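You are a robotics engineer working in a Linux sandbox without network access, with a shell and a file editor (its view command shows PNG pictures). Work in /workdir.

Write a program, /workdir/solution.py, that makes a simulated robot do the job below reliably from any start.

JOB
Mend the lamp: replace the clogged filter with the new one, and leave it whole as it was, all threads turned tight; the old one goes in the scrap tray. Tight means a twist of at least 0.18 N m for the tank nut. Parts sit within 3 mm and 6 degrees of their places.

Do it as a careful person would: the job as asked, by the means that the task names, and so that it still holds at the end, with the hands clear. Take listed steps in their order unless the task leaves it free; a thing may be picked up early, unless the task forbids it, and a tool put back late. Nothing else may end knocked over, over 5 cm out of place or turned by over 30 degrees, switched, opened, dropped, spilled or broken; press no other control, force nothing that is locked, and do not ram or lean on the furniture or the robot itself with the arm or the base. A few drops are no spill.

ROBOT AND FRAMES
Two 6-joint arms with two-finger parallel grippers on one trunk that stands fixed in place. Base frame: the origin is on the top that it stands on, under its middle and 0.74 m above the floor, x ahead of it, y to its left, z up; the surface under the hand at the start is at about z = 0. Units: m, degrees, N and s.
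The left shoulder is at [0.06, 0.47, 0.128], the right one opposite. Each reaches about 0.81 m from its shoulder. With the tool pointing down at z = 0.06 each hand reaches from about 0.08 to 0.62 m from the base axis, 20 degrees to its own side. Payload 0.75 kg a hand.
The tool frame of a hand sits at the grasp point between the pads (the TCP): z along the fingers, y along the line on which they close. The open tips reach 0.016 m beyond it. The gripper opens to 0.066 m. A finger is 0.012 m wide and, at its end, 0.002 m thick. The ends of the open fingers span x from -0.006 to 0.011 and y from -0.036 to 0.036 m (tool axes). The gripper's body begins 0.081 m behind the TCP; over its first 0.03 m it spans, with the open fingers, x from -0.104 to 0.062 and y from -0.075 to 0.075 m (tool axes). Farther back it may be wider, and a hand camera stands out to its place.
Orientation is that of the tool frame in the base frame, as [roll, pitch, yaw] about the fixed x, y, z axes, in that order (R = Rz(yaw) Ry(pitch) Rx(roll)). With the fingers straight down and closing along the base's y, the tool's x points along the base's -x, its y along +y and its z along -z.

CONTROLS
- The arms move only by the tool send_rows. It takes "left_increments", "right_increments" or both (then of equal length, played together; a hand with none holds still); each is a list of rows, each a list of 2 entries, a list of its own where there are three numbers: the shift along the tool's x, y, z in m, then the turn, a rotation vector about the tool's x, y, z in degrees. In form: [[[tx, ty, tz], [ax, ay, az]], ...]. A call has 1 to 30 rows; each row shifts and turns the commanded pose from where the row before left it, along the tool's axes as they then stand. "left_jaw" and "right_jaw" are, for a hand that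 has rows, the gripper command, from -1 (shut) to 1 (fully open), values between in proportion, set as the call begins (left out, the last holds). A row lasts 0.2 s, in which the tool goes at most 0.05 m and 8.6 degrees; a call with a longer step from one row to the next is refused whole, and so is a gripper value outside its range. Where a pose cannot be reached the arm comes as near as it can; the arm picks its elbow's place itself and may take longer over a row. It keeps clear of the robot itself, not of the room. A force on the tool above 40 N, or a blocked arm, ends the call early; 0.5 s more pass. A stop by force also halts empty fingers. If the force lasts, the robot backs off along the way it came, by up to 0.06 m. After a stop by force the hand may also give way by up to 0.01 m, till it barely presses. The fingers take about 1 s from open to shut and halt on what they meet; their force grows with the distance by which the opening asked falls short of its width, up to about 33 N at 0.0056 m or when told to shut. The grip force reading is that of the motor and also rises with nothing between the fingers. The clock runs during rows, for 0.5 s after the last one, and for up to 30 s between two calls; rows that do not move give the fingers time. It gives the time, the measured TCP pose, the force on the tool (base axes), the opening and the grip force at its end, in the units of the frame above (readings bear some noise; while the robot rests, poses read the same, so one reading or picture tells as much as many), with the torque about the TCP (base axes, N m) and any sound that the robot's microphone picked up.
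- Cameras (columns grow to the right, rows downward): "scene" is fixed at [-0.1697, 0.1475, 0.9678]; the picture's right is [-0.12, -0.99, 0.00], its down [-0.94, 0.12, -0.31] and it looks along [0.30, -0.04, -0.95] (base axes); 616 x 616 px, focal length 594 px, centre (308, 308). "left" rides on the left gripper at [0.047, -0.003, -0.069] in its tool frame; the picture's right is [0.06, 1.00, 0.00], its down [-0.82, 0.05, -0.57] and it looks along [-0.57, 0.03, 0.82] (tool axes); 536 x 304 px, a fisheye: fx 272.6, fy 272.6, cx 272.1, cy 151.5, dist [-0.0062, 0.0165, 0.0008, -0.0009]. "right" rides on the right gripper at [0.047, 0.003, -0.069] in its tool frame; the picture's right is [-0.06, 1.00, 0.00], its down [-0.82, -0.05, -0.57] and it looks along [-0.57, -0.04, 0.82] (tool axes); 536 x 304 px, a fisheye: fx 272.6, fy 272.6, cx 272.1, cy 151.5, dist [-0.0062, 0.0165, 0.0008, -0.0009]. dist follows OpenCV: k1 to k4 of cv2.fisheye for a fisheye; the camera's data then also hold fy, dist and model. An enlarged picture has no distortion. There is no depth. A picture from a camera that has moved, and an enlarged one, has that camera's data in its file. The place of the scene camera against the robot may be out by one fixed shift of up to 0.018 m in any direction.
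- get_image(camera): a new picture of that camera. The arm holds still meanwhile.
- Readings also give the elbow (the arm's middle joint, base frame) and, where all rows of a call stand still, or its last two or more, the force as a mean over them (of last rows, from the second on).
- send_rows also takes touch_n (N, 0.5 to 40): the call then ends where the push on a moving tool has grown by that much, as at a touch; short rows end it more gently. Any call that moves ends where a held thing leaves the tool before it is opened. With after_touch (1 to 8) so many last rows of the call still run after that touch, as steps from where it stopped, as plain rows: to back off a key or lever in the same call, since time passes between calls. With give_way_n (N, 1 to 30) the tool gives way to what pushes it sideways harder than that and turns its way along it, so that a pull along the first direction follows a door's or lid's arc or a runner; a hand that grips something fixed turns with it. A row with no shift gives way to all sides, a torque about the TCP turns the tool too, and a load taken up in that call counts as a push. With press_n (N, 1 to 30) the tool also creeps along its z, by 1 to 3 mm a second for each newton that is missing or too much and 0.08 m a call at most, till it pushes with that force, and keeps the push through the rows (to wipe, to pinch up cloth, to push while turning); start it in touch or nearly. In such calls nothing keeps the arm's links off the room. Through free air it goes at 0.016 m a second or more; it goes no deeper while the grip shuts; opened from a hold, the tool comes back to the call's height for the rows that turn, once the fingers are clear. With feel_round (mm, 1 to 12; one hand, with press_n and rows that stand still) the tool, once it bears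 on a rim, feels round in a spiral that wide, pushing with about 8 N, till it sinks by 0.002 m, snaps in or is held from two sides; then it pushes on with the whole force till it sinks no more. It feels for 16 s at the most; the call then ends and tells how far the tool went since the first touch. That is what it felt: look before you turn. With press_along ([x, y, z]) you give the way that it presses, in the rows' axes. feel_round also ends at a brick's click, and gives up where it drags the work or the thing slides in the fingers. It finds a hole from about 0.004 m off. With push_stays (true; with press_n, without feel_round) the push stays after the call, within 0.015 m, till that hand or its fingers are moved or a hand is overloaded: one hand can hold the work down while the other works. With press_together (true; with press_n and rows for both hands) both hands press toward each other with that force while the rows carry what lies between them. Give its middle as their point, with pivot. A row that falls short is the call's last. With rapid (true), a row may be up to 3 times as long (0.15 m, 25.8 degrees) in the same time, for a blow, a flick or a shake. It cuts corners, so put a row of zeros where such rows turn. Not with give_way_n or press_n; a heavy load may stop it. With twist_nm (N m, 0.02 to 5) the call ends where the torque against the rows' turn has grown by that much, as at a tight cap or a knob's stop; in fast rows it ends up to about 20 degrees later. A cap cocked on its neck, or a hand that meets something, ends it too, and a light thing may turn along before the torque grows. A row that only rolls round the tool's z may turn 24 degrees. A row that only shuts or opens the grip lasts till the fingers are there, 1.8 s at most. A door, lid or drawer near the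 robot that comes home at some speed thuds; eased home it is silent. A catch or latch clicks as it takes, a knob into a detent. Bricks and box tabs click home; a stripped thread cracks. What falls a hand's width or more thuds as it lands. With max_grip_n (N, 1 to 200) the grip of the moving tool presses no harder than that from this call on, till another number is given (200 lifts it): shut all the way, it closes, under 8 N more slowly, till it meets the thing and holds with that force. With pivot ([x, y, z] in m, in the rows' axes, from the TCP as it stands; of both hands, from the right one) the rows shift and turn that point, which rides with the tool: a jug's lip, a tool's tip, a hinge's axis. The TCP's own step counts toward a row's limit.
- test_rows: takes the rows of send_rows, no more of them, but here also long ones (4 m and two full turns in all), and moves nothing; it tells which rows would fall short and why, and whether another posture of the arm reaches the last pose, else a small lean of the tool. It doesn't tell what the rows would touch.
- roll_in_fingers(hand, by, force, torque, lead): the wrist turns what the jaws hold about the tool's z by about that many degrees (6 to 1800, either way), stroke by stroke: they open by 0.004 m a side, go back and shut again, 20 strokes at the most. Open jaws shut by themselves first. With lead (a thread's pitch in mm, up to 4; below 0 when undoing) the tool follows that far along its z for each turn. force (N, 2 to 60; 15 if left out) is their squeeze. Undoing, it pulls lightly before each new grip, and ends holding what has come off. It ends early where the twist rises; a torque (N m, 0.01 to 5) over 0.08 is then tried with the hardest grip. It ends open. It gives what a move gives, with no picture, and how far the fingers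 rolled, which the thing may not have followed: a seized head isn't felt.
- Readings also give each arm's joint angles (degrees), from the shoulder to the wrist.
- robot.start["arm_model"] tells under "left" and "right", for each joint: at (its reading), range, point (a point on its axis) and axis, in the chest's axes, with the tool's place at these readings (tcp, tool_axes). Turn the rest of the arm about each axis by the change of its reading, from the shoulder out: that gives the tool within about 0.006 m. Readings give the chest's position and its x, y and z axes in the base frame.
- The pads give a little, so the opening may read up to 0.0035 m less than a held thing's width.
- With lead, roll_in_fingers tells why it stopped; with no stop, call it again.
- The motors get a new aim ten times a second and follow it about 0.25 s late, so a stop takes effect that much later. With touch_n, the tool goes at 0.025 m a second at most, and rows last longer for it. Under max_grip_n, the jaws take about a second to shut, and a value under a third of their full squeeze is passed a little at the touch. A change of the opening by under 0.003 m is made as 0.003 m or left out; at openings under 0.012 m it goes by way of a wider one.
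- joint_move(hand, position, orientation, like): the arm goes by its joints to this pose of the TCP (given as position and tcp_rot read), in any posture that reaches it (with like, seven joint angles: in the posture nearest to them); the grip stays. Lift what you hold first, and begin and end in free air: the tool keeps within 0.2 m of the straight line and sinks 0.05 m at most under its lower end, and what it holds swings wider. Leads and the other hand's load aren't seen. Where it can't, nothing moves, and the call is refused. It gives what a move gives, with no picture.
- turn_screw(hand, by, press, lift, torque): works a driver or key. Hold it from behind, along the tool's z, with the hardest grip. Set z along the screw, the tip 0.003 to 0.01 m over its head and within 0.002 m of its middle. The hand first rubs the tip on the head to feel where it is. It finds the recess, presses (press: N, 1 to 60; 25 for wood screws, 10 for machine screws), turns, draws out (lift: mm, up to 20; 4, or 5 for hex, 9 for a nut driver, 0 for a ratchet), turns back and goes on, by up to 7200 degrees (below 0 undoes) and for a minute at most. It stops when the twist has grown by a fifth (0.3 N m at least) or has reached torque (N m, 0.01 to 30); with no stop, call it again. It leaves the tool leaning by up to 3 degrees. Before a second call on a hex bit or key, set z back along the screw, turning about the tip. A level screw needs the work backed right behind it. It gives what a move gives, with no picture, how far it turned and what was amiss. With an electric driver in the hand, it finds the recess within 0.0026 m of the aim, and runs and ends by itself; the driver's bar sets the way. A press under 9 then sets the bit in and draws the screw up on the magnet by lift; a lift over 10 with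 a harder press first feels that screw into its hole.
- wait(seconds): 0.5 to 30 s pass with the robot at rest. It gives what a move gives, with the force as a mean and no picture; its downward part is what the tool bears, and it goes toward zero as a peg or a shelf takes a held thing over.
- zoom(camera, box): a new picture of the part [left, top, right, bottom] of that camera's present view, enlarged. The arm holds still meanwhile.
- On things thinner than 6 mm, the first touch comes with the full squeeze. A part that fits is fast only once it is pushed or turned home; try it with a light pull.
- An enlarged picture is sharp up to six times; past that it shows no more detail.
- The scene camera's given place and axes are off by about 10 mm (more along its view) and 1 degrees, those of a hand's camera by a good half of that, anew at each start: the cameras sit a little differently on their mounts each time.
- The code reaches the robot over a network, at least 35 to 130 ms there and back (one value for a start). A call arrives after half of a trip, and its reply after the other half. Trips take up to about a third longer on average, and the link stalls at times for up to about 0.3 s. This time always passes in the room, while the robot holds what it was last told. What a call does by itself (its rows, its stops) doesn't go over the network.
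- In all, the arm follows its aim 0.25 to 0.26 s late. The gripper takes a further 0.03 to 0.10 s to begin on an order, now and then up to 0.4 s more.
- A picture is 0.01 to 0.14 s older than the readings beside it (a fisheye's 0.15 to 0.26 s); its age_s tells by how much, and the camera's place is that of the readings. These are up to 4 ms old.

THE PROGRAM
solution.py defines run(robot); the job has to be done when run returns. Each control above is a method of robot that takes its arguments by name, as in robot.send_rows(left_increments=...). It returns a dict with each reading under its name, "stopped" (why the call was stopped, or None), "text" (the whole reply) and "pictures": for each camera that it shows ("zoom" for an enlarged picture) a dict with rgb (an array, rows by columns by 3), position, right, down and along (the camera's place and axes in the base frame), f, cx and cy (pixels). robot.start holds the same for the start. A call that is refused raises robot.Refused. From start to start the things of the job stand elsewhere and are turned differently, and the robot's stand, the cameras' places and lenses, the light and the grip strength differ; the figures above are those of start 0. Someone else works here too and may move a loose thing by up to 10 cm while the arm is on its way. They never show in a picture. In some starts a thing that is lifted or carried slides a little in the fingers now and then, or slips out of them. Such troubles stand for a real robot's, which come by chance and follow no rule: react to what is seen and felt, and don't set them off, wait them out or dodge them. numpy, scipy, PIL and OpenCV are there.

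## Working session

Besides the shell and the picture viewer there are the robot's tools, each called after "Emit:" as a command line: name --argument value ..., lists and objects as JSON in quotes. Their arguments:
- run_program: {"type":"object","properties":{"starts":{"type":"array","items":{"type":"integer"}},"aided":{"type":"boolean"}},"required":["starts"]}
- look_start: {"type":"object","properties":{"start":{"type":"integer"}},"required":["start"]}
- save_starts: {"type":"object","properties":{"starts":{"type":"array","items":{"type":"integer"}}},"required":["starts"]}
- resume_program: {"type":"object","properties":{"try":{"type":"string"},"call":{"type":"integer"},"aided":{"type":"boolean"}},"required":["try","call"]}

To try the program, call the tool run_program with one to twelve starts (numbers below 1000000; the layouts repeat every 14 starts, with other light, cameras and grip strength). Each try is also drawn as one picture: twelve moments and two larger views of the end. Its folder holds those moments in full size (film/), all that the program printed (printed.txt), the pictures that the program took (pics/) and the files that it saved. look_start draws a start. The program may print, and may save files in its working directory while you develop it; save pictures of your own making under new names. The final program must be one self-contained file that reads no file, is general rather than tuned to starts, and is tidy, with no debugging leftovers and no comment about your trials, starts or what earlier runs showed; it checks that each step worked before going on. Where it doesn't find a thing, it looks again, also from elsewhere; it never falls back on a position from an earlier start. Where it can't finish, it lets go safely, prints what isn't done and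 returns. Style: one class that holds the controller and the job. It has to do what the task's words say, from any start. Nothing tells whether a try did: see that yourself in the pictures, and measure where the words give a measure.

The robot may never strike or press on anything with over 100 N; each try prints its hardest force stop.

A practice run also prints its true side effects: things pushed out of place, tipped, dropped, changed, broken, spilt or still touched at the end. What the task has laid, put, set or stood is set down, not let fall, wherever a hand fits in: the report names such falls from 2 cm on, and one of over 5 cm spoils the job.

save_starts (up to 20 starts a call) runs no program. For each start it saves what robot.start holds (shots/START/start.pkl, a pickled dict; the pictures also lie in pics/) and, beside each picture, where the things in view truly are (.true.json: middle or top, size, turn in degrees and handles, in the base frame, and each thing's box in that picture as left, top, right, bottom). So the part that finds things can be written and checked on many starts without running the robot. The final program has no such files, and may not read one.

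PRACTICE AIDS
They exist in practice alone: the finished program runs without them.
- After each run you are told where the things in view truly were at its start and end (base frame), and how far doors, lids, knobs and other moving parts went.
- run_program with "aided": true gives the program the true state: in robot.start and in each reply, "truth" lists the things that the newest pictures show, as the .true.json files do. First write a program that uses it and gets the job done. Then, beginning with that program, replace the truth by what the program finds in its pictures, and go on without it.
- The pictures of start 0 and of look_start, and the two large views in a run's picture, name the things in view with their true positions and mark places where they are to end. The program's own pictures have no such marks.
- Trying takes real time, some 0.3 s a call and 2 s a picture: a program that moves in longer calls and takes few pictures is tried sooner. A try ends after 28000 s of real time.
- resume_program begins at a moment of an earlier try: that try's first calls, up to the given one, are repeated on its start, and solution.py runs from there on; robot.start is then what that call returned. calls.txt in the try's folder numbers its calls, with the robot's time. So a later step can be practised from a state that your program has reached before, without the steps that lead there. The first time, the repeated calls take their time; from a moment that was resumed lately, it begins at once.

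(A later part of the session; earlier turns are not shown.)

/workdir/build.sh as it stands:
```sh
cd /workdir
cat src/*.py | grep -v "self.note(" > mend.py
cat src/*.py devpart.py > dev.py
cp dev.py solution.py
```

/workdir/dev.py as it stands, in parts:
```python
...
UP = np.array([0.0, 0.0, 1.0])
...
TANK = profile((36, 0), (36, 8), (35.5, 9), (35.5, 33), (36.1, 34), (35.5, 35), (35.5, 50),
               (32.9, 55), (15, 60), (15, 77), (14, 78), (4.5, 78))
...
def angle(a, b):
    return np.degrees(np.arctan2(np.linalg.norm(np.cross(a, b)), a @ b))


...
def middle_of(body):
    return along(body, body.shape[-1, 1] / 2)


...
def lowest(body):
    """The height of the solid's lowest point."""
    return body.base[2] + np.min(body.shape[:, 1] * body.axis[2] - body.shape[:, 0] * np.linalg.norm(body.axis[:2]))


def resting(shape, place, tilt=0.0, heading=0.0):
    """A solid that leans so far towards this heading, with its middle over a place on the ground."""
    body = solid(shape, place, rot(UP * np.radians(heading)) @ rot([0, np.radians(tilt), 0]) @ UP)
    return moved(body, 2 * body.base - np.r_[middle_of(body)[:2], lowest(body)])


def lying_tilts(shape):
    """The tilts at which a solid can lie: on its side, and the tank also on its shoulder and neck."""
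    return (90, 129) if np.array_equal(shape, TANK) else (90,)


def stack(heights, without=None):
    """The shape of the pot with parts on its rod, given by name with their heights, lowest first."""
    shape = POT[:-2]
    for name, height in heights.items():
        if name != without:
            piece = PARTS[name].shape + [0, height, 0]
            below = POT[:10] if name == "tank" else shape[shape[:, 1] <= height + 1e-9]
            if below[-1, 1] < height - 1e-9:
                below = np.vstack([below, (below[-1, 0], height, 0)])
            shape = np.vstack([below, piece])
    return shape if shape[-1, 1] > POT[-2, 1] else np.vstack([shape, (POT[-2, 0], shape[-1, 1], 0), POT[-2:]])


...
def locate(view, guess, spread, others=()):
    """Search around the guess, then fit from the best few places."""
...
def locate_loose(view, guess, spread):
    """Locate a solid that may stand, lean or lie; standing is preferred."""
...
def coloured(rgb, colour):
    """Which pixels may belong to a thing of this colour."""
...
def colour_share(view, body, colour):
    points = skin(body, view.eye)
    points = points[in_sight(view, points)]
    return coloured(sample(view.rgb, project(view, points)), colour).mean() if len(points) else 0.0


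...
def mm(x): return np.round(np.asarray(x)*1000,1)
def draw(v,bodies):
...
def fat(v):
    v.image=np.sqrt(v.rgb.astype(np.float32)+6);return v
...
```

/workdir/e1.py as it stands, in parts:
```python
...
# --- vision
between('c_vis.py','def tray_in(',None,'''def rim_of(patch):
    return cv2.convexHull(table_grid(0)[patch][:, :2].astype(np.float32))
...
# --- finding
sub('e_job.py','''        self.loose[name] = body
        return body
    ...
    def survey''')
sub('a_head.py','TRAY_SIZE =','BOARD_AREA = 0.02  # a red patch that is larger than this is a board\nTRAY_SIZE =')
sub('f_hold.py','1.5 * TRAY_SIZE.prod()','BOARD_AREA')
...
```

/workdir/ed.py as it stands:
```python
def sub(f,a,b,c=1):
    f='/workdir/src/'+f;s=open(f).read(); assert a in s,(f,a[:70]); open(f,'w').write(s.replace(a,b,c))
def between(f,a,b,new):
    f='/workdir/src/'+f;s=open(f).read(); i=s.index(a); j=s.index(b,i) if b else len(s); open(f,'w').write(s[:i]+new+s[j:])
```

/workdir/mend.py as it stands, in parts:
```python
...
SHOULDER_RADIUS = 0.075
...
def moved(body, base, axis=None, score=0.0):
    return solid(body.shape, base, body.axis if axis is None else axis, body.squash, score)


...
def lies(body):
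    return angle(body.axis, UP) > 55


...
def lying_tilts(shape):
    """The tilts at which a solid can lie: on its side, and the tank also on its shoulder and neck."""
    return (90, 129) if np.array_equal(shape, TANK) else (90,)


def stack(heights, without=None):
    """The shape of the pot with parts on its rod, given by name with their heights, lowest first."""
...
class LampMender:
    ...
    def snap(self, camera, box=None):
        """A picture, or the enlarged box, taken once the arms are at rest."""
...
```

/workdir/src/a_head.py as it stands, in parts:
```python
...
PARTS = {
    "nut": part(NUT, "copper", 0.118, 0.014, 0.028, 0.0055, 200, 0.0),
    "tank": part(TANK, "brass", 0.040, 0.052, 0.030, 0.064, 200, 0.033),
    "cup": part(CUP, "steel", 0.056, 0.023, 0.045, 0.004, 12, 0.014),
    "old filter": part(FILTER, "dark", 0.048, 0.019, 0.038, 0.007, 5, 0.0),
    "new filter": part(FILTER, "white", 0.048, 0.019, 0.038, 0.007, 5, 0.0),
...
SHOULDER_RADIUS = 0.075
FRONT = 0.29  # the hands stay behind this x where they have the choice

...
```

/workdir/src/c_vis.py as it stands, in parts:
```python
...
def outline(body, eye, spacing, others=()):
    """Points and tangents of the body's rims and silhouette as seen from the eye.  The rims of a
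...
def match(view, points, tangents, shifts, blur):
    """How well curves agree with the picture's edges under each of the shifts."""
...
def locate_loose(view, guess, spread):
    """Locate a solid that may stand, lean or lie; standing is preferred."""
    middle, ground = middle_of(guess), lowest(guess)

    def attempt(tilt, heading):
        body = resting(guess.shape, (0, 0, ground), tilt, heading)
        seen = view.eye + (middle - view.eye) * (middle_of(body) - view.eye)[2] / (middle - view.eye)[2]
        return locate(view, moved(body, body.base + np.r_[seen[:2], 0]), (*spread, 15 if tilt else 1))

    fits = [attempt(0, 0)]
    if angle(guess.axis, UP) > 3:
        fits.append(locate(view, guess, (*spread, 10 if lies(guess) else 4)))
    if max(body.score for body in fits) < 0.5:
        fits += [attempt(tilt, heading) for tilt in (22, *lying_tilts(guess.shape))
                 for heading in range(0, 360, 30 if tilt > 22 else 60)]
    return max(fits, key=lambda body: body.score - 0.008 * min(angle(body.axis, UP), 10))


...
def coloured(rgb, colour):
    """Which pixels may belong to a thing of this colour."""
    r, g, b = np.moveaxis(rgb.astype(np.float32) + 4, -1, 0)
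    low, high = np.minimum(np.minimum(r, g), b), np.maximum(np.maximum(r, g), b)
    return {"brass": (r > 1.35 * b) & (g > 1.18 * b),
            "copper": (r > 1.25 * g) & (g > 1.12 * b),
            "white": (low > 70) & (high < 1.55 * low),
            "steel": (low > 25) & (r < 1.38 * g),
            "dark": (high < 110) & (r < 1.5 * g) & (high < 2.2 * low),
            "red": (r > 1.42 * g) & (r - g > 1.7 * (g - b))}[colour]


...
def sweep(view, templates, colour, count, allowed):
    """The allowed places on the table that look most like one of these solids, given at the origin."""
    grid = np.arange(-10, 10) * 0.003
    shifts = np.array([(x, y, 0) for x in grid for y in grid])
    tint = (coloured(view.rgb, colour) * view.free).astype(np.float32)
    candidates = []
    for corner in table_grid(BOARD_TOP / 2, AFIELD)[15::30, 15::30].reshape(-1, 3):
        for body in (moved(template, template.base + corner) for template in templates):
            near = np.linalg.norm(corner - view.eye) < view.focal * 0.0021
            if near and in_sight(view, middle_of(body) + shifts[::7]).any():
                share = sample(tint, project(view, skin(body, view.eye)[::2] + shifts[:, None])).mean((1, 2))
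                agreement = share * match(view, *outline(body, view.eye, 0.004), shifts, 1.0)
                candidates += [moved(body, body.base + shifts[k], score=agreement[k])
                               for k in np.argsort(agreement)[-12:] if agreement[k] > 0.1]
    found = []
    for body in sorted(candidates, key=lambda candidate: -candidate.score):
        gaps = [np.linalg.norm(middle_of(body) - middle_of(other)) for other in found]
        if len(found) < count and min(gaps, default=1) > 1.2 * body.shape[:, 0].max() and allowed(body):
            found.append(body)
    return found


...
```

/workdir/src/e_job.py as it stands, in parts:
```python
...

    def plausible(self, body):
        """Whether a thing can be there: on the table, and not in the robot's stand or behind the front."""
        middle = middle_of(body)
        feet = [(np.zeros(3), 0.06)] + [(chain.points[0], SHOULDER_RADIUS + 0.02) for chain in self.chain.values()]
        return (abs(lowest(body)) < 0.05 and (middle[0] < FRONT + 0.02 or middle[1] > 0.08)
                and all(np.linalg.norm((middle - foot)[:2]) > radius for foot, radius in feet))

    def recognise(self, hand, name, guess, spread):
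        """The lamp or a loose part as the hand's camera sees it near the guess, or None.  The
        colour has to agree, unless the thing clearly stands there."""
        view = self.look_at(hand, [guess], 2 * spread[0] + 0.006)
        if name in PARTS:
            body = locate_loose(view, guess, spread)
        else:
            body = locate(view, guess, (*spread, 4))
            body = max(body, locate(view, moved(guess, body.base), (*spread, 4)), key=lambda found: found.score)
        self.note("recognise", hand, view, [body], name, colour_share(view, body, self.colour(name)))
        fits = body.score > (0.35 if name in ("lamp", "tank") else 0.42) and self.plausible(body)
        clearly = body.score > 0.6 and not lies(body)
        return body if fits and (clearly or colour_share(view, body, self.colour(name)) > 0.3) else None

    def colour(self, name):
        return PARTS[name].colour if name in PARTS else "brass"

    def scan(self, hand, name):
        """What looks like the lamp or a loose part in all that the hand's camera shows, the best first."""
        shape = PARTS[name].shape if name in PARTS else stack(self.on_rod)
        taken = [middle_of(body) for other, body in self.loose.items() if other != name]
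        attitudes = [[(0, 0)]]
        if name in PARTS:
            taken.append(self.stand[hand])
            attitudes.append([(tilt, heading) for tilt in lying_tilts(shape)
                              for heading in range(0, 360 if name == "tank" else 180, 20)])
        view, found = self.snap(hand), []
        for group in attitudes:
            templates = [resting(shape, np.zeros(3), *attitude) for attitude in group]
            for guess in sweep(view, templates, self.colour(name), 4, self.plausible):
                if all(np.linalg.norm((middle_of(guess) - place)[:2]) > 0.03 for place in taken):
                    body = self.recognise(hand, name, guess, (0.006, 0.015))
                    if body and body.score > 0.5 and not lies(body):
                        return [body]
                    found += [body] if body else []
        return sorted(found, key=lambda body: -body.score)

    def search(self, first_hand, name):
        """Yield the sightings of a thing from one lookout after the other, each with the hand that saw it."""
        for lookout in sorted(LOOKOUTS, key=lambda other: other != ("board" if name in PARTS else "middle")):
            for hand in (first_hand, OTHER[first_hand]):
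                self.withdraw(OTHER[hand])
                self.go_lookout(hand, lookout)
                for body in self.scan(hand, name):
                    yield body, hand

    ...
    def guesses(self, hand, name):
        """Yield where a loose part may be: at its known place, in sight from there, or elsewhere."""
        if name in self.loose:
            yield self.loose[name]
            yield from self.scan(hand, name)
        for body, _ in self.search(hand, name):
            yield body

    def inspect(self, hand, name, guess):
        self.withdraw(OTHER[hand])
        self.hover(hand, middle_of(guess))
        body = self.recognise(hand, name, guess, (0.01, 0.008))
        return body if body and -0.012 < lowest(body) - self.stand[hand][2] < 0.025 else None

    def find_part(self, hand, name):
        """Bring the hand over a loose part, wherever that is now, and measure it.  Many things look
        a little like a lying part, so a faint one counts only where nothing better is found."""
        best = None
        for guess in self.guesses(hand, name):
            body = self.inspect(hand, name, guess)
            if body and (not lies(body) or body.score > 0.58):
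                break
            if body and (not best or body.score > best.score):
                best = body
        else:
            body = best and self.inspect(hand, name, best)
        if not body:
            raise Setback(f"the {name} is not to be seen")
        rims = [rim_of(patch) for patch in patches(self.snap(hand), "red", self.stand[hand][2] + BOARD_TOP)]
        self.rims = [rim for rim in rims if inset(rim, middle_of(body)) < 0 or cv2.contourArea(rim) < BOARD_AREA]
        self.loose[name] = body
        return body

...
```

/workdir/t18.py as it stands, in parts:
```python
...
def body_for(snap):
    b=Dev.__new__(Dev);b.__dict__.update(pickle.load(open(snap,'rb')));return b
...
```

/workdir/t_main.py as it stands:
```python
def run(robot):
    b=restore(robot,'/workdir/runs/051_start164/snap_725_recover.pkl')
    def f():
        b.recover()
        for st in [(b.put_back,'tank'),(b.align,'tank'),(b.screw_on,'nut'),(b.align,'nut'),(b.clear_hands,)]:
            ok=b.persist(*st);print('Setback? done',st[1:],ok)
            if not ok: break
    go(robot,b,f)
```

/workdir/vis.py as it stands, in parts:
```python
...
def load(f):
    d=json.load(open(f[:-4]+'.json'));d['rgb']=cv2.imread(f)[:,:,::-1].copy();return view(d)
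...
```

```bash
cd /workdir && cp runs/056_start164/views.pkl views164.pkl && cat > t19.py <<'E'
import pickle,sys,time,numpy as np,cv2
from dev import *
from t18 import body_for
b=body_for('runs/051_start164/snap_725_recover.pkl')
V=[(a,h,k,fat(v)) for a,h,k,v in pickle.load(open('views164.pkl','rb'))]
def show(f): return '%.2f %s tilt %.0f hd %.0f low %.0f'%(f.score,mm(middle_of(f)),angle(f.axis,UP),np.degrees(np.arctan2(f.axis[1],f.axis[0])),mm(lowest(f)))
if __name__=='__main__':
    ims=[];full=[]
    for a,h,k,v in V:
        if k=='zoom':
            g=resting(TANK,np.array([.313,.426,0]),129,-116) if a!='fake' else resting(TANK,np.array([-.105,.136,0]),90,0)
            f=locate_loose(v,g,(.01,.015));print(a,show(f),colour_share(v,f,'brass'))
            f=locate(v,f,(.006,.008,10));print('   ',show(f));ims.append(cv2.resize(draw(v,[f]),(400,400)))
        elif h=='left':
            im=(255*(v.rgb/255.)**.7).astype(np.uint8);m=coloured(v.rgb,'brass');r=coloured(v.rgb,'red')
            im[m&~r]=(0,255,0);im[m&r]=(0,0,255);full.append(im)
    ims.append(ims[0]*0)
    cv2.imwrite('m1.png',np.vstack([np.hstack(ims[:3]),np.hstack(ims[3:6])])[:,:,::-1])
    cv2.imwrite('m2.png',np.vstack([np.hstack(full[i:i+2]) for i in range(0,8,2)])[:,:,::-1])
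E
python3 t19.py
```

```text
ahead 0.64 [323.4 410.2  38.9] tilt 128 hd -108 low 3 1.0
    0.64 [322.6 409.5  39.8] tilt 128 hd -108 low 4
below 0.49 [323.7 417.5  32.5] tilt 129 hd -108 low -3 0.9375
    0.49 [324.  417.6  32.3] tilt 129 hd -108 low -3
outer 0.46 [319.1 424.6  36.6] tilt 128 hd -107 low 1 1.0
    0.46 [319.1 424.6  36.6] tilt 128 hd -107 low 1
hover 0.38 [313.9 430.   36.5] tilt 129 hd -108 low 1 0.9855072463768116
    0.38 [313.9 430.   36.5] tilt 129 hd -108 low 1
fake 0.35 [-99.4 144.6  43.1] tilt 88 hd 88 low 5 0.5892857142857143
    0.34 [-99.2 148.7  43.1] tilt 89 hd 88 low 6
```

View /workdir/m1.png

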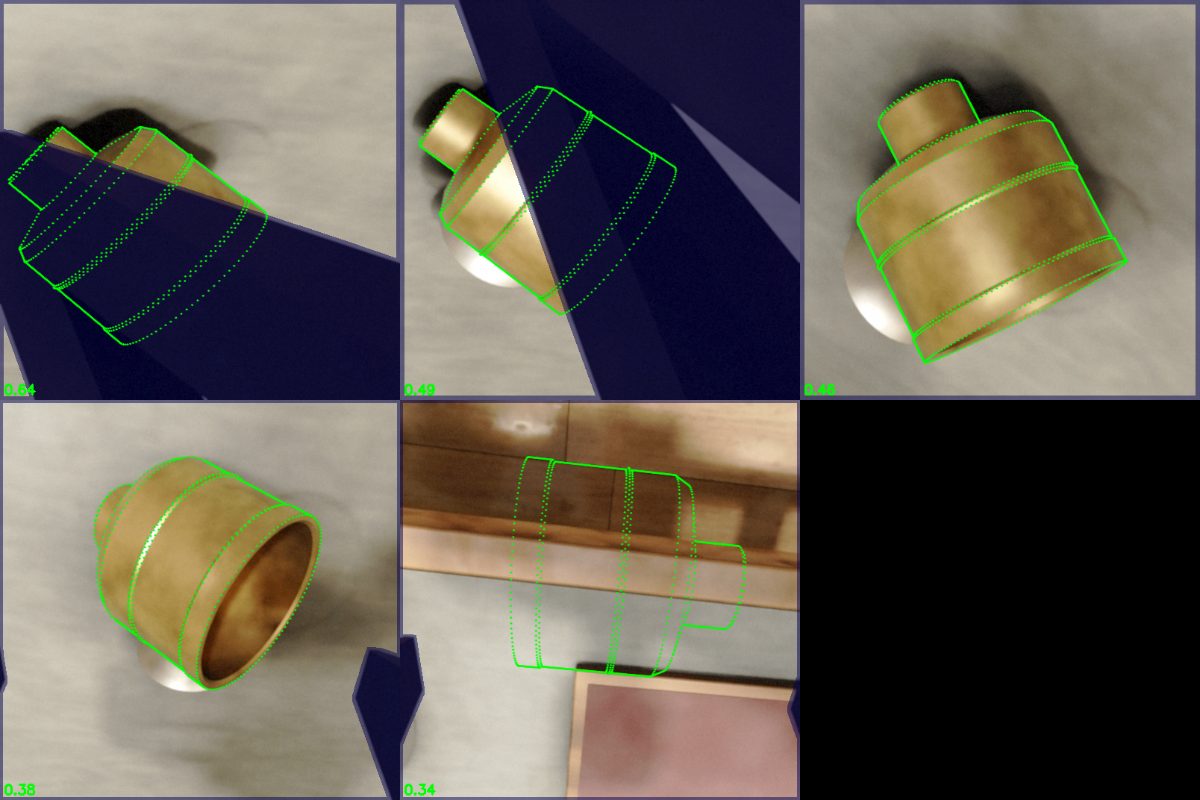

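View /workdir/m2.png

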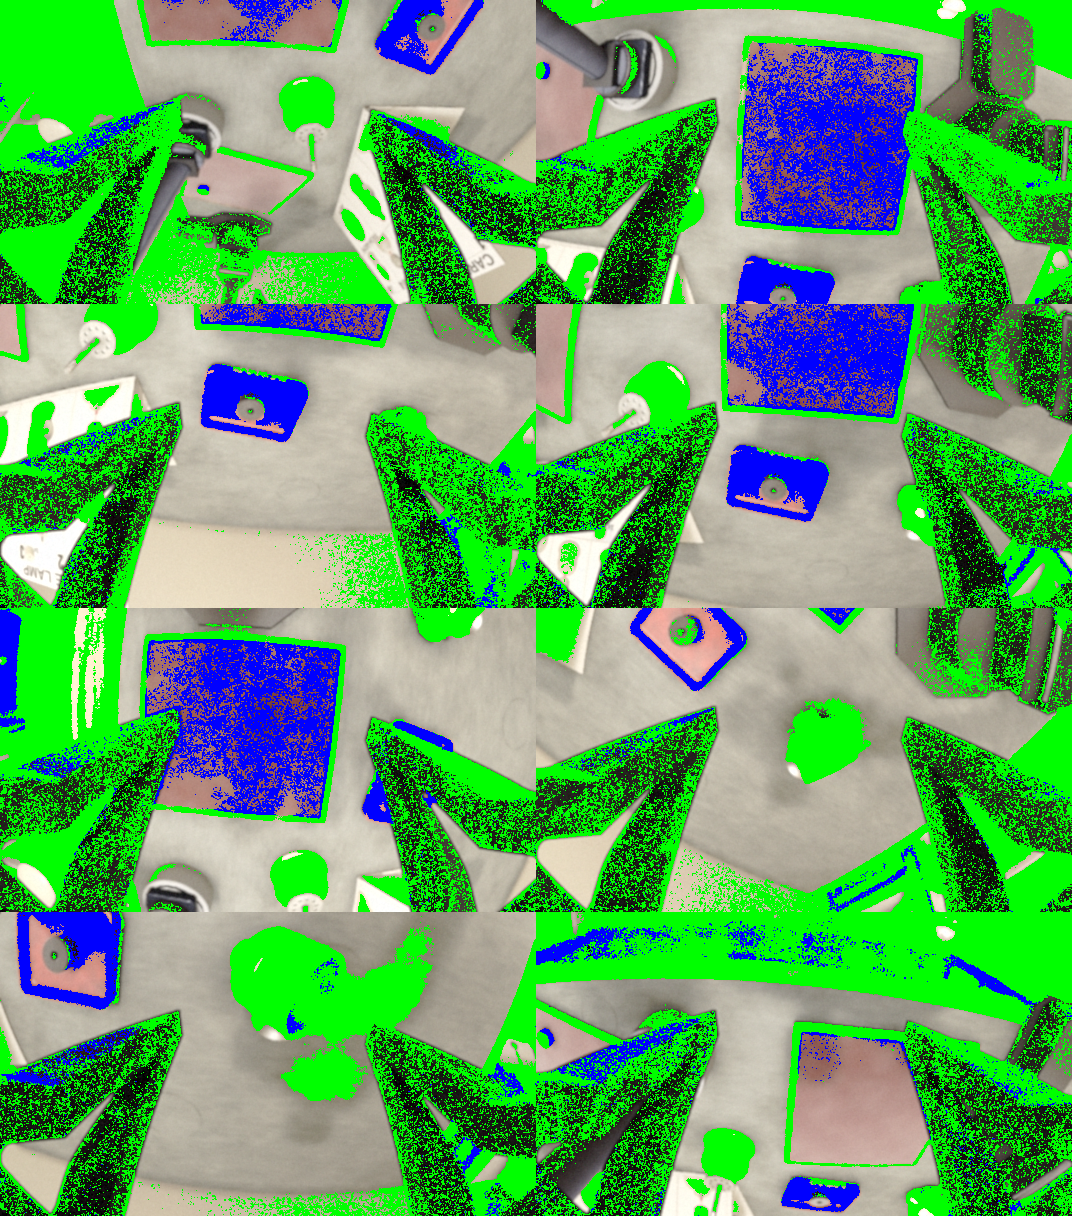

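```bash
cd /workdir && cat > t20.py <<'E'
import glob,re,numpy as np
from PIL import Image
from dev import coloured
for d in sorted(glob.glob('runs/051_*')):
    fs=sorted(glob.glob(d+'/pics/*_zoom.png'),key=lambda f:int(f.split('/')[-1].split('_')[0]))[6:60]
    out=[]
    for f in fs:
        im=np.array(Image.open(f).convert('RGB'));h,w=im.shape[:2];c=im[int(h*.3):int(h*.55),int(w*.38):int(w*.62)]
        m=coloured(c,'brass');r=coloured(c,'red')
        if m.mean()>.5: out.append((m&~r).sum()/m.sum())
    print(d,' '.join('%.2f'%x for x in out[:8]))
E
python3 t20.py
```

```text
runs/051_start161 1.00 0.89 0.70 0.78 0.74 1.00 1.00 0.97
runs/051_start164 1.00 1.00 1.00 1.00 1.00 0.77 0.70 0.73
runs/051_start168 1.00 1.00 1.00 1.00 0.85 0.66 0.75 1.00
runs/051_start169 1.00 1.00 0.80 0.83 0.68 0.99 1.00 0.99
runs/051_start170 1.00 1.00 0.97 0.57 0.78 0.99 0.76 0.67
runs/051_start171 1.00 0.98 1.00 0.97 0.75 0.73 0.63 0.56
runs/051_start172 1.00 0.99 0.84 0.75 1.00 0.72 1.00 0.99
runs/051_start173 1.00 0.91 0.92 0.87 0.82 0.96 1.00 1.00
runs/051_start174 1.00 1.00 0.62 0.80 0.69 0.99 1.00 1.00
runs/051_start175 1.00 0.89 0.69 0.83 0.81 0.99 1.00 0.97
runs/051_start176 1.00 1.00 0.82 0.94 0.89 1.00 0.99 0.91
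runs/051_start181 0.99 1.00 0.66 0.52 0.56 0.77 0.84 0.80
```

```bash
cd /workdir && python3 - <<'E'
from ed import *
sub('c_vis.py','''    return {"brass": (r > 1.35 * b) & (g > 1.18 * b),''','''    red = (r > 1.42 * g) & (r - g > 1.7 * (g - b))
    return {"brass": (r > 1.35 * b) & (g > 1.18 * b) & ~red,''')
sub('c_vis.py','''"red": (r > 1.42 * g) & (r - g > 1.7 * (g - b))}''','''"red": red}''')
sub('a_head.py','''FRONT = 0.29''','''REAR = -0.09  # no part can lie behind this x
FRONT = 0.29''')
sub('e_job.py','''        middle = middle_of(body)
        feet''','''        middle = middle_of(body)
        if lies(body) and middle[0] - body.shape[0, 0] < REAR:
            return False
        feet''')
between('e_job.py','''    def scan(self, hand, name):''','''    def search(self''','''    def scan(self, hand, name):
        """What looks like the lamp or a loose part in all that the hand's camera shows, the best first."""
        def allowed(guess):
            return self.plausible(guess) and all(np.linalg.norm((middle_of(guess) - at)[:2]) > 0.03 for at in taken)
        shape = PARTS[name].shape if name in PARTS else stack(self.on_rod)
        taken = [middle_of(body) for other, body in self.loose.items() if other != name]
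        attitudes = [[(0, 0)]]
        if name in PARTS:
            taken.append(self.stand[hand])
            attitudes.append([(tilt, heading) for tilt in lying_tilts(shape)
                              for heading in range(0, 360 if name == "tank" else 180, 20)])
        view, found = self.snap(hand), []
        for group in attitudes:
            templates = [resting(shape, np.zeros(3), *attitude) for attitude in group]
            for guess in sweep(view, templates, self.colour(name), 4, allowed):
                body = self.recognise(hand, name, guess, (0.006, 0.015))
                if body and body.score > 0.5 and not lies(body):
                    return [body]
                found += [body] if body else []
        return sorted(found, key=lambda body: -body.score)

''')
E
grep -n "def search" -B3 -A3 src/e_job.py; sh build.sh; cat > t21.py <<'E'
from t19 import *
T=[resting(TANK,np.zeros(3),t,h) for t in (90,129) for h in range(0,360,20)]
for a,h,k,v in V:
    if k=='full' and h=='left' and a in('outer','hover','below','board'):
        t=time.time();G=sweep(v,T,'brass',4,b.plausible);print(a,time.time()-t)
        for g in G:
            print('  ',show(g))
            if np.linalg.norm(middle_of(g)[:2]-[.32,.42])<.05:
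                for z in [z for a2,h2,k2,z in V if a2==a and k2=='zoom']: print('     ->',show(locate_loose(z,g,(.006,.015))))
E
python3 t21.py
```

```text
57-                found += [body] if body else []
58-        return sorted(found, key=lambda body: -body.score)
59-
60:    def search(self, first_hand, name):
61-        """Yield the sightings of a thing from one lookout after the other, each with the hand that saw it."""
62-        for lookout in sorted(LOOKOUTS, key=lambda other: other != ("board" if name in PARTS else "middle")):
63-            for hand in (first_hand, OTHER[first_hand]):
board 21.79510736465454
   0.16 [-36.  369.   40.6] tilt 129 hd 120 low 5
   0.15 [ 63.  573.   41.1] tilt 90 hd 100 low 5
   0.13 [-54.  582.   40.6] tilt 129 hd 40 low 5
below 26.034838676452637
   0.16 [312.  408.   40.6] tilt 129 hd 20 low 5
     -> 0.37 [333.  422.6  22.9] tilt 97 hd -124 low -14
   0.15 [156.   48.   40.6] tilt 129 hd -140 low 5
   0.11 [153.  117.   40.6] tilt 129 hd -20 low 5
   0.10 [117.  594.   40.6] tilt 129 hd 80 low 5
outer 20.505881786346436
   0.33 [300.  435.   40.6] tilt 129 hd 100 low 5
     -> 0.26 [307.2 430.   21. ] tilt 133 hd 120 low -16
   0.17 [321.  396.   40.6] tilt 129 hd -60 low 5
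     -> 0.22 [334.9 404.4  23.1] tilt 128 hd 58 low -13
   0.14 [345.  444.   41.1] tilt 90 hd 20 low 5
     -> 0.27 [329.4 447.   45.5] tilt 88 hd 59 low 8
   0.12 [381.   87.   40.6] tilt 129 hd 60 low 5
hover 11.437835693359375
   0.34 [315.  429.   40.6] tilt 129 hd -100 low 5
     -> 0.38 [313.9 430.   36.5] tilt 129 hd -108 low 1
   0.17 [360.  474.   41.1] tilt 90 hd -20 low 5
   0.14 [315.  495.   40.6] tilt 129 hd 140 low 5
```

```bash
cd /workdir && python3 - <<'E'
from ed import *
sub('c_vis.py','''        return locate(view, moved(body, body.base + np.r_[seen[:2], 0]), (*spread, 15 if tilt else 1))
''','''        doubt = (max(spread[0], guess.shape[0, 0] / 3), spread[1], 15) if tilt else (*spread, 1)
        return locate(view, moved(body, body.base + np.r_[seen[:2], 0]), doubt)
''')
sub('c_vis.py','''                agreement = share * match(view, *outline(body, view.eye, 0.004), shifts, 1.0)
''','''                if share.max() < 0.15:
                    continue
                agreement = share * match(view, *outline(body, view.eye, 0.004), shifts, 1.0)
''')
E
sh build.sh; python3 t21.py
```

```text
board 18.04366135597229
   0.16 [-36.  369.   40.6] tilt 129 hd 120 low 5
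   0.15 [ 63.  573.   41.1] tilt 90 hd 100 low 5
   0.13 [-54.  582.   40.6] tilt 129 hd 40 low 5
below 15.485076665878296
   0.16 [312.  408.   40.6] tilt 129 hd 20 low 5
     -> 0.46 [312.6 427.6  56.4] tilt 129 hd 120 low 21
   0.15 [156.   48.   40.6] tilt 129 hd -140 low 5
   0.11 [153.  117.   40.6] tilt 129 hd -20 low 5
   0.10 [117.  594.   40.6] tilt 129 hd 80 low 5
outer 12.65606427192688
   0.33 [300.  435.   40.6] tilt 129 hd 100 low 5
     -> 0.25 [309.2 433.2  15.3] tilt 134 hd 118 low -22
   0.17 [321.  396.   40.6] tilt 129 hd -60 low 5
     -> 0.27 [313.6 418.1  34.2] tilt 134 hd 123 low -3
   0.14 [345.  444.   41.1] tilt 90 hd 20 low 5
     -> 0.27 [330.5 447.5  43.1] tilt 87 hd 59 low 5
   0.12 [381.   87.   40.6] tilt 129 hd 60 low 5
hover 6.337006568908691
   0.34 [315.  429.   40.6] tilt 129 hd -100 low 5
     -> 0.38 [313.9 430.   36.5] tilt 129 hd -108 low 1
   0.17 [360.  474.   41.1] tilt 90 hd -20 low 5
   0.14 [315.  495.   40.6] tilt 129 hd 140 low 5
```

```bash
cd /workdir && cat > t22.py <<'E'
from t19 import *
z=[z for a,h,k,z in V if a=='outer' and k=='zoom'][0]
for hd in (-135,-120,-105,-90):
  for p in ((.3,.435),(.321,.396)):
    g=resting(TANK,np.array([*p,.005]),129,hd)
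    f=locate(z,g,(.012,.015,15));f2=locate(z,f,(.012,.015,15));print(hd,show(f),'|',show(f2))
E
python3 t22.py
```

```text
-135 0.14 [313.4 426.2  37.8] tilt 130 hd -134 low 2 | 0.14 [322.5 432.2  16.7] tilt 129 hd -132 low -19
-135 0.16 [310.5 417.4  11.1] tilt 132 hd -134 low -26 | 0.14 [319.  435.5  21.8] tilt 131 hd -135 low -14
-120 0.18 [295.9 434.   39.2] tilt 129 hd -120 low 4 | 0.24 [320.8 426.4  30.7] tilt 128 hd -111 low -5
-120 0.18 [307.8 412.5  64.4] tilt 129 hd -119 low 29 | 0.18 [314.3 422.1  47.7] tilt 129 hd -118 low 12
-105 0.46 [319.1 424.6  36.6] tilt 128 hd -107 low 1 | 0.46 [319.  424.6  36.6] tilt 128 hd -107 low 1
-105 0.46 [319.  424.6  36.6] tilt 128 hd -107 low 1 | 0.46 [319.  424.6  36.6] tilt 128 hd -107 low 1
-90 0.16 [319.  429.1  17.1] tilt 130 hd -89 low -19 | 0.18 [325.5 426.4  -3.5] tilt 130 hd -91 low -40
-90 0.19 [303.5 397.1  63.8] tilt 128 hd -88 low 28 | 0.19 [312.5 404.1  37.3] tilt 128 hd -91 low 2
```

```bash
cd /workdir && python3 - <<'E'
from ed import *
between('b_geom.py','def lying_tilts','def stack(','''def toppled(shape):
    """The tilts and headings at which a solid is looked for lying: on its side, and the tank also
    on its shoulder and neck."""
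    tilts, step = ((90, 129), 15) if np.array_equal(shape, TANK) else ((90,), 20)
    return [(tilt, heading) for tilt in tilts for heading in range(0, 360, step)]


''')
sub('c_vis.py','''        fits += [attempt(tilt, heading) for tilt in (22, *lying_tilts(guess.shape))
                 for heading in range(0, 360, 30 if tilt > 22 else 60)]
''','''        fits += [attempt(22, heading) for heading in range(0, 360, 60)]
        fits += [attempt(*attitude) for attitude in toppled(guess.shape)]
''')
sub('e_job.py','''            attitudes.append([(tilt, heading) for tilt in lying_tilts(shape)
                              for heading in range(0, 360 if name == "tank" else 180, 20)])
''','''            attitudes.append(toppled(shape))
''')
E
sh build.sh; python3 lint.py; python3 t21.py; cat dev.py t_res.py t_main.py > solution.py
```

```text
undefined set()
undefined attrs set()
unused set()
long []
board 17.668450117111206
   0.16 [-36.  369.   40.6] tilt 129 hd 120 low 5
   0.15 [ 63.  573.   41.1] tilt 90 hd 100 low 5
   0.13 [-54.  582.   40.6] tilt 129 hd 40 low 5
below 15.434818744659424
   0.16 [312.  408.   40.6] tilt 129 hd 20 low 5
     -> 0.49 [323.8 417.5  32.5] tilt 129 hd -108 low -3
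   0.15 [156.   48.   40.6] tilt 129 hd -140 low 5
   0.11 [153.  117.   40.6] tilt 129 hd -20 low 5
   0.10 [117.  594.   40.6] tilt 129 hd 80 low 5
outer 12.357966661453247
   0.33 [300.  435.   40.6] tilt 129 hd 100 low 5
     -> 0.46 [319.1 424.6  36.6] tilt 128 hd -107 low 1
   0.17 [321.  396.   40.6] tilt 129 hd -60 low 5
     -> 0.46 [319.  424.6  36.6] tilt 128 hd -107 low 1
   0.14 [345.  444.   41.1] tilt 90 hd 20 low 5
     -> 0.46 [319.  424.6  36.6] tilt 128 hd -107 low 1
   0.12 [381.   87.   40.6] tilt 129 hd 60 low 5
hover 6.231033086776733
   0.34 [315.  429.   40.6] tilt 129 hd -100 low 5
     -> 0.38 [313.9 430.   36.5] tilt 129 hd -108 low 1
   0.17 [360.  474.   41.1] tilt 90 hd -20 low 5
   0.14 [315.  495.   40.6] tilt 129 hd 140 low 5
```

Emit:
resume_program --try "051_start164" --call 725

```text
start 164: the program ran to its end; ended at 6545 s after 1386 calls; force stops 0; side effects: none; picture: runs/057_start164/film.png
truly, at the start (base frame, m): carbide pot middle [0.175, 0.055, 0.064], turned -62.0 degrees; filter middle [0.004, 0.246, 0.021], turned 142.0 degrees; water tank middle [0.17, 0.053, 0.079], turned -62.0 degrees; tank nut middle [0.175, 0.055, 0.125], turned -62.0 degrees; scrap tray top [0.298, 0.208, 0.004], turned -99.0 degrees; scrap tray middle [0.298, 0.208, 0.011], turned -99.0 degrees; carbide lamp parts board middle [0.072, 0.247, 0.005], turned -89.0 degrees; carbide lamp leaflet middle [0.389, -0.145, 0.133], turned -81.0 degrees
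truly, at the end (base frame, m): carbide pot middle [0.175, 0.055, 0.064], turned -63.0 degrees; filter cup middle [0.175, 0.055, 0.064], turned -130.0 degrees; water tank middle [0.171, 0.053, 0.079], turned -63.0 degrees; tank nut middle [0.175, 0.055, 0.125], turned 58.0 degrees; clogged filter middle [0.296, 0.208, 0.015], turned -129.0 degrees; scrap tray top [0.298, 0.208, 0.004], turned -99.0 degrees; carbide lamp parts board middle [0.072, 0.247, 0.005], turned -89.0 degrees; carbide lamp parts board middle [0.073, -0.208, 0.005], turned -110.0 degrees; scrap tray middle [0.298, 0.208, 0.011], turned -99.0 degrees; carbide lamp leaflet middle [0.389, -0.145, 0.133], turned -81.0 degrees
Setback? done ('tank',) True
Setback? done ('tank',) True
Setback? done ('nut',) True
Setback? done ('nut',) True
Setback? done () True
```

```bash
cd /workdir; grep -nE "hold|touch|Setback|recognise . \| 0\.(3[5-9]|[4-9]).* tank" runs/057_start164/log.txt | cut -c1-130 | head -70
```

```text
4:739 n232 recognise l | 0.36 [163.1  89.2  62. ] t[ 12.8 -43.4] tank 0.8
5:740 n233 recognise l | 0.50 [336.9 444.5  57.3] t[-14.4 -42.6] tank 0.95
6:741 n234 recognise l | 0.48 [336.5 444.3  57.6] t[-14.3 -42.7] tank 0.95
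8:745 n236 recognise l | 0.41 [324.1 459.2  60.7] t[-13.9 -42.4] tank 0.86
9:748 n237 recognise l | 0.39 [324.  459.1  60.3] t[-13.8 -42.4] tank 0.86
12:756 n240 recognise l | 0.60 [329.9 445.5  55.9] t[-14.1 -41.5] tank 0.96
13:757 n241 recognise l | 0.35 [ 79.3 570.2  86.1] t[-32.8  33.4] tank 0.15
14:758 n242 recognise l | 0.37 [-12.  568.2  37.8] t[-2.4 56.4] tank 0.04
15:761 n243 recognise l | 0.38 [323.6 459.   60.6] t[-13.9 -42.4] tank 0.83
16:766 n244 recognise r | 0.42 [-106.  -562.5   46.4] t[-13.7 -40.4] tank 0.95
21:774 n249 recognise l | 0.38 [-128.   106.7   72.4] t[-32.3 -30.4] tank 0.97
28:784 n256 recognise r | 0.35 [168.9  87.9  30.7] t[ 9.8 44.7] tank 0.79
29:785 n257 recognise r | 0.39 [270.3 -93.1  79.1] t[ 30.6 -33.2] tank 0.53
30:786 n258 recognise r | 0.37 [ 47.8 125.6  67.6] t[-57.2  -2.2] tank 0.08
31:789 n259 recognise l | 0.57 [292.2 -73.7  73.5] t[ 12.9 -52.6] tank 0.0
33:794 n261 recognise l | 0.35 [ 315.3 -121.4   46.1] t[ 41.2 -39.5] tank 0.54
35:799 n263 recognise r | 0.39 [ 275.6 -121.4   75.7] t[55.6 13.6] tank 0.85
36:800 n264 recognise r | 0.46 [145.3  17.6  60.3] t[ 7.5 37. ] tank 0.84
37:801 n265 recognise r | 0.39 [ 286.8 -136.1   70.9] t[30.9 37.7] tank 0.74
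40:808 n268 recognise l | 0.93 [ 303.5 -101.6   74.3] t[ 22.2 -34.7] tank 0.0
41:812 n269 recognise l | 0.51 [333.4 447.4  56.7] t[-13.7 -42.6] tank 0.94
43:814 n271 recognise l | 0.40 [157.3  84.9  72.9] t[ 28.9 -26. ] tank 0.73
44:815 n272 recognise l | 0.38 [163.5  75.4  46.2] t[ 22.8 -40.6] tank 0.61
45:818 n273 recognise l | 0.38 [323.6 459.   60.8] t[-13.9 -42.4] tank 0.83
46:821 n274 recognise l | 0.35 [173.7  51.3  -6.4] t[-1.2  0.5] tank 0.75
47:824 n275 recognise l | 0.40 [181.   50.1 -17.6] t[-1.3  0.1] tank 0.75
48:829 n276 recognise r | 0.46 [151.5  18.7  57.1] t[14. 34.] tank 0.85
49:830 n277 recognise r | 0.50 [ 318.5 -121.2   70.8] t[34.  25.3] tank 0.81
50:831 n278 recognise r | 0.42 [164.3  62.5  27.7] t[ 6.3 39.3] tank 0.85
52:835 n280 recognise l | 0.40 [163.3  44.   41.2] t[38.1 13.7] tank 0.54
55:843 n283 recognise l | 0.48 [332.4 441.4  59.2] t[-13.5 -43. ] tank 0.96
56:844 n284 recognise l | 0.40 [-56.4 309.2  44.4] t[  0.9 -57.1] tank 0.7
57:847 n285 recognise l | 0.37 [324.6 458.9  60.5] t[-13.9 -42.4] tank 0.85
59:856 n287 recognise l | 0.47 [328.2 454.   60.1] t[-13.3 -43.1] tank 1.0
60:857 n288 recognise l | 0.46 [328.2 454.1  59.8] t[-13.3 -43.1] tank 1.0
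61:858 n289 recognise l | 0.47 [328.1 454.   59.8] t[-13.3 -43.1] tank 1.0
64:863 n292 recognise l | 0.39 [323.4 458.8  60.7] t[-13.9 -42.4] tank 0.91
65:866 n293 recognise l | 0.39 [323.3 459.1  60.7] t[-13.9 -42.4] tank 0.91
66:869 n294 recognise l | 0.38 [323.3 458.8  60.9] t[-13.9 -42.4] tank 0.91
67:874 n295 recognise r | 0.38 [  36.6 -555.8   47.7] t[-16.1 -40.8] tank 0.39
69:880 n297 recognise l | 0.38 [322.9 458.8  60.8] t[-14.  -42.4] tank 0.94
70:888 n298 recognise l | 0.39 [323.  458.9  60.9] t[-13.8 -42.4] tank 0.93
71:890 n299 recognise l | 0.38 [322.9 458.9  61. ] t[-13.8 -42.4] tank 0.91
72:891 n300 recognise l | 0.39 [322.9 458.9  60.6] t[-13.9 -42.4] tank 0.94
76:897 n304 recognise l | 0.40 [322.8 459.2  60.6] t[-13.8 -42.4] tank 0.91
77:900 n305 recognise l | 0.40 [322.9 459.2  60.8] t[-13.8 -42.4] tank 0.91
82:911 n310 recognise r | 0.41 [-102.8 -554.4   54.3] t[-12.2 -41.1] tank 0.93
87:919 n315 recognise l | 0.39 [-127.8  107.2   74.3] t[-32.1 -30.6] tank 0.97
93:928 n321 recognise r | 0.35 [163.7  18.5  50.4] t[ 9.3 43.1] tank 0.9
94:929 n322 recognise r | 0.35 [168.3  87.7  31. ] t[ 9.7 44.6] tank 0.81
95:930 n323 recognise r | 0.38 [270.3 -92.7  79.3] t[ 30.5 -33.4] tank 0.53
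96:931 n324 recognise r | 0.39 [ 55.  121.6  70.6] t[-57.2   1.9] tank 0.07
97:934 n325 recognise l | 0.57 [ 285.5 -119.3   69.9] t[ 44.4 -35.9] tank 0.0
99:939 n327 recognise l | 0.35 [299.1 -91.9  66.4] t[ 40.6 -40.4] tank 0.49
100:940 n328 recognise l | 0.38 [181.9  32.5  36.8] t[ 24.5 -30.5] tank 0.59
102:948 n330 recognise r | 0.41 [ 277.2 -121.1   74.7] t[55.6 13.7] tank 0.91
104:950 n332 recognise r | 0.42 [145.3  22.2  55.1] t[16.  34.2] tank 0.89
105:951 n333 recognise r | 0.38 [ 288.8 -129.8   68.9] t[31.3 24.6] tank 0.77
106:952 n334 recognise r | 0.37 [241.4 -35.9  84.2] t[38.4 26.7] tank 0.3
108:958 n336 recognise l | 0.35 [291.9 -65.5  75.5] t[ 6.  45.4] tank 0.24
109:962 n337 recognise l | 0.51 [333.5 447.   56.9] t[-13.8 -42.6] tank 0.94
110:963 n338 recognise l | 0.35 [160.8  83.9  61.7] t[ 20.9 -38.8] tank 0.6
112:965 n340 recognise l | 0.38 [162.4  75.2  54.4] t[ 38.3 -14.2] tank 0.74
113:968 n341 recognise l | 0.39 [324.  458.7  60.3] t[-14.3 -42.4] tank 0.83
114:971 n342 recognise l | 0.40 [180.2  50.5 -20.1] t[-1.1  0.1] tank 0.63
115:974 n343 recognise l | 0.35 [173.6  49.6  -7.1] t[-1.8  1.5] tank 0.75
116:979 n344 recognise r | 0.42 [151.4  17.2  58.5] t[15.9 34.2] tank 0.87
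117:980 n345 recognise r | 0.37 [ 324.3 -124.    71.4] t[-21.3  37.6] tank 0.9
119:982 n347 recognise r | 0.39 [164.8  62.9  25.7] t[14.5 44.6] tank 0.68
120:985 n348 recognise l | 0.43 [163.5  49.8  37.6] t[39.3  0.5] tank 0.6
```

View /workdir/runs/057_start164/film.png

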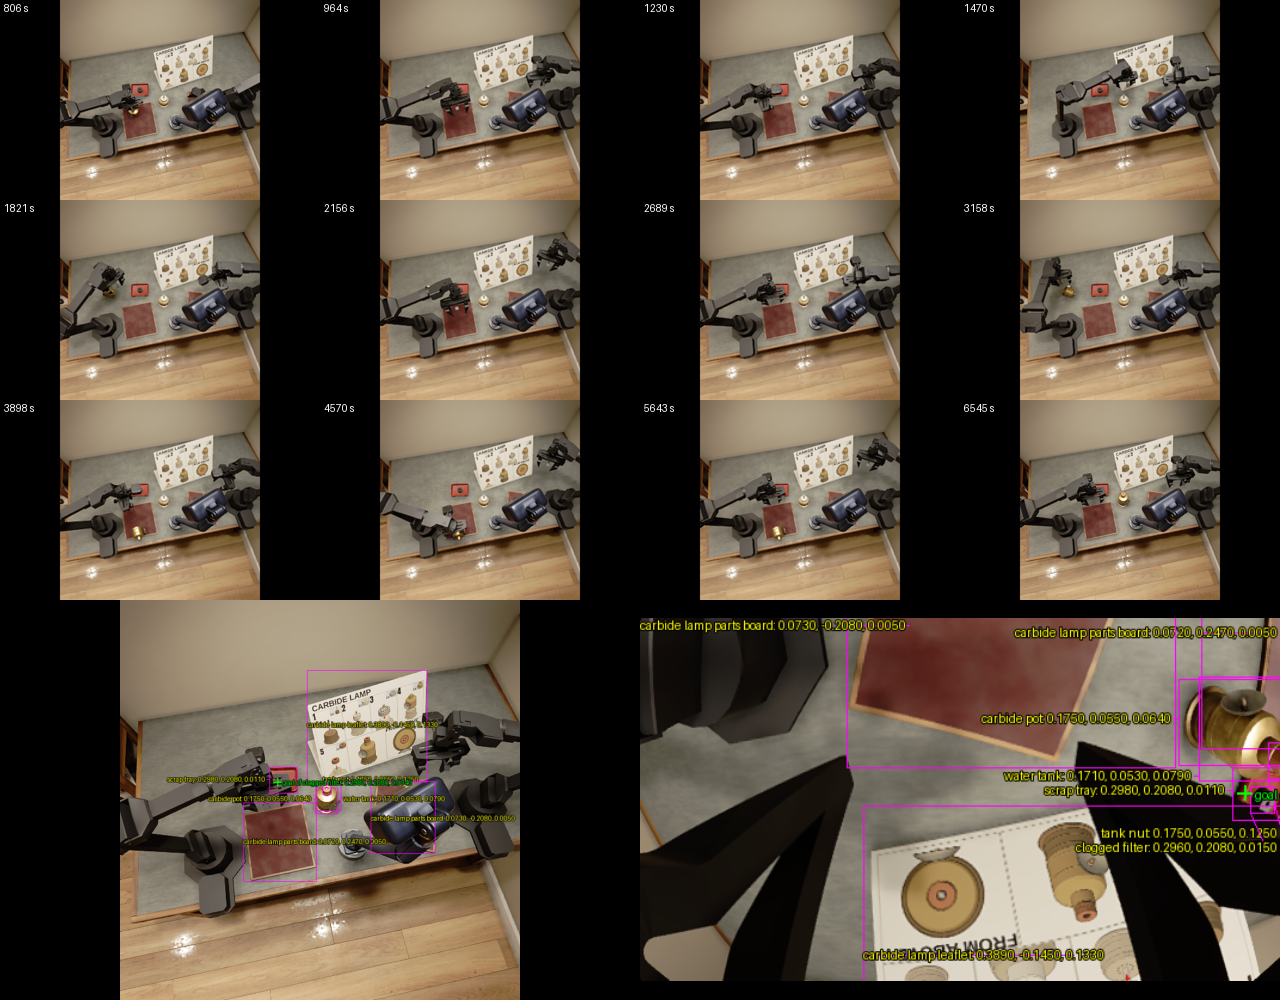

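```bash
cd /workdir && grep -nE "hold|touch|track l" runs/057_start164/log.txt | cut -c1-140 | head -24; python3 - <<'E'
from ed import *
between('e_job.py','    def plausible(self','    def recognise(','''    def plausible(self, hand, name, body):
        """Whether a thing can be there: on the table, and not in the robot's stand, in the lamp or
        behind the front."""
        middle, radius = middle_of(body), body.shape[0, 0]
        feet = [(np.zeros(3), 0.06)] + [(chain.points[0], SHOULDER_RADIUS + 0.02) for chain in self.chain.values()]
        feet += [(self.stand[hand], 0.02 + radius)] * (name in PARTS)
        return (abs(lowest(body)) < 0.05 and (middle[0] < FRONT + 0.02 or middle[1] > 0.08)
                and (middle[0] - radius > REAR or not lies(body))
                and all(np.linalg.norm((middle - foot)[:2]) > gap for foot, gap in feet))

''')
sub('e_job.py','and self.plausible(body)','and self.plausible(hand, name, body)')
sub('e_job.py','''            return self.plausible(guess) and all(np.linalg.norm((middle_of(guess) - at)[:2]) > 0.03 for at in taken)
''','''            return self.plausible(hand, name, guess) and all(
                np.linalg.norm((middle_of(guess) - middle_of(body))[:2]) > 0.03
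                for other, body in self.loose.items() if other != name)
''')
sub('e_job.py','''        taken = [middle_of(body) for other, body in self.loose.items() if other != name]
        attitudes = [[(0, 0)]]
        if name in PARTS:
            taken.append(self.stand[hand])
            attitudes.append(toppled(shape))
''','''        attitudes = [[(0, 0)], toppled(shape)] if name in PARTS else [[(0, 0)]]
''')
sub('e_job.py','''        best = None
        for guess in self.guesses(hand, name):
            body = self.inspect(hand, name, guess)
            if body and (not lies(body) or body.score > 0.58):
''','''        best = None
        for guess in self.guesses(hand, name):
            body = self.inspect(hand, name, guess)
            known_to_lie = guess is self.loose.get(name) and lies(guess) and not self.balked
            if body and (not lies(body) or body.score > 0.58 or known_to_lie):
''')
E
sh build.sh; python3 lint.py; grep -n "plausible" src/*.py; cat t_fault2.py
```

```text
143:1048 n371 track l | 0.59 [334.6 450.3  65.5] t[-15.1 -43.1]
145:1051 n372 track l | 0.57 [335.1 450.4  65.4] t[-15.2 -43.1]
147:1054 n373 track l | 0.45 [334.1 451.4  65.4] t[-15.2 -43.1]
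149:1057 n374 track l | 0.46 [334.1 451.2  65.3] t[-15.4 -43. ]
151:1060 n375 track l | 0.46 [333.8 451.2  65.6] t[-15.4 -43. ]
153:1063 n376 track l | 0.47 [333.8 451.3  65.5] t[-15.3 -43. ]
155:1066 n377 track l | 0.46 [333.8 451.2  65.5] t[-15.4 -43. ]
157:1069 n378 track l | 0.46 [334.2 451.2  65.6] t[-15.4 -43. ]
159:1072 n379 track l | 0.46 [334.1 451.3  65.5] t[-15.4 -43. ]
161:1076 n380 hold l | 0.53 [333.6 451.1  90.2] t[-15.7 -43. ] [-0.6  0.7  1.3]
162:1081 n381 hold l | 0.55 [ 20.5 249.1  62.4] t[-57.3  -0.3] [-1.2 -0.  -2.4]
163:1082 touch l p [-48.8 249.6  55.9] F [-0.5 -1.  -2.8] Tz -0.04 w 29.2 g 33 4.16 stopped in row 8 (
301:1385 n519 track l | 0.49 [ 13.7 250.4  44.6] t[-57.2  -2.7]
303:1388 n520 track l | 0.49 [ 14.  250.3  44.9] t[-57.2  -2.7]
305:1391 n521 track l | 0.60 [ 15.  250.9  44.6] t[-57.2  -2.5]
307:1394 n522 track l | 0.61 [ 15.  251.2  44.5] t[-57.2  -2.5]
309:1398 n523 hold l | 0.61 [ 16.3 253.   67.3] t[-57.2  -2.9] [0.  0.5 0.5]
310:1403 n524 hold l | 0.50 [ 71.9 247.3  35.2] t[-12.8  -0.2] [-0.2 -0.1 -1.8]
311:1404 touch l p [ 60.2 245.4  83.8] F [0.2 0.4 1. ] Tz 0.17 w 29.2 g 33 -6.3 stopped in row 11 
315:1421 n528 track l | 0.47 [ 80.6 236.2   7. ] t[0.6 0.1]
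317:1424 n529 track l | 0.46 [ 80.3 236.4   7.2] t[0.7 0.1]
320:1428 n531 track l | 0.40 [ 79.8 237.1   7.2] t[0.8 0.1]
322:1432 n532 hold l | 0.38 [ 79.4 240.3  28.6] t[ 1.6 -0.1] [-0.2 -0.  -0.4]
324:1441 n534 hold l | 0.55 [178.9  47.6 143. ] t[0.2 0.7] [-0.4 -0.2  0.1]
undefined set()
undefined attrs set()
unused set()
long []
src/e_job.py:13:    def plausible(self, hand, name, body):
src/e_job.py:33:        fits = body.score > (0.35 if name in ("lamp", "tank") else 0.42) and self.plausible(hand, name, body)
src/e_job.py:43:            return self.plausible(hand, name, guess) and all(

class Faulty(Dev):
    def __init__(s,robot):
        super().__init__(robot)
        s.rng=np.random.default_rng(int(abs(robot.start['left_position'][0])*1e4)+int(abs(robot.start['right_force'][1])*1e2)+1)
        s.which=set(s.rng.choice(8,2,replace=False).tolist());s.count=0
    def travel(s,hand,position,axes):
        load=s.held[hand];at,R=s.pose(hand)
        if load and np.linalg.norm((position-at)[:2])>0.1 and s.ok:
            s.ok=False;s.count+=1
            if s.count-1 in s.which:
                s.rise_clear(hand);at,R=s.pose(hand)
                s.glide(hand,np.r_[at[:2]+s.rng.uniform(.1,.7)*(position-at)[:2],at[2]])
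                print(s.n,'FAULT Setback injected',load.name,mm(s.in_hand(hand).base))
                s.set_jaw(hand,load.width+0.012);s.set_jaw(hand,0.01)
        super().travel(hand,position,axes)
    def persist(s,*a):
        s.ok=True;return super().persist(*a)
def run(robot):
    go(robot,Faulty(robot))
```

```bash
cd /workdir && cp mend.py mend_v4.py && cp dev.py dev_v4.py && cmp dev.py solution.py && df -h . | tail -1
```

```text
/dev/vda        252G   13G   69G  16% /
```

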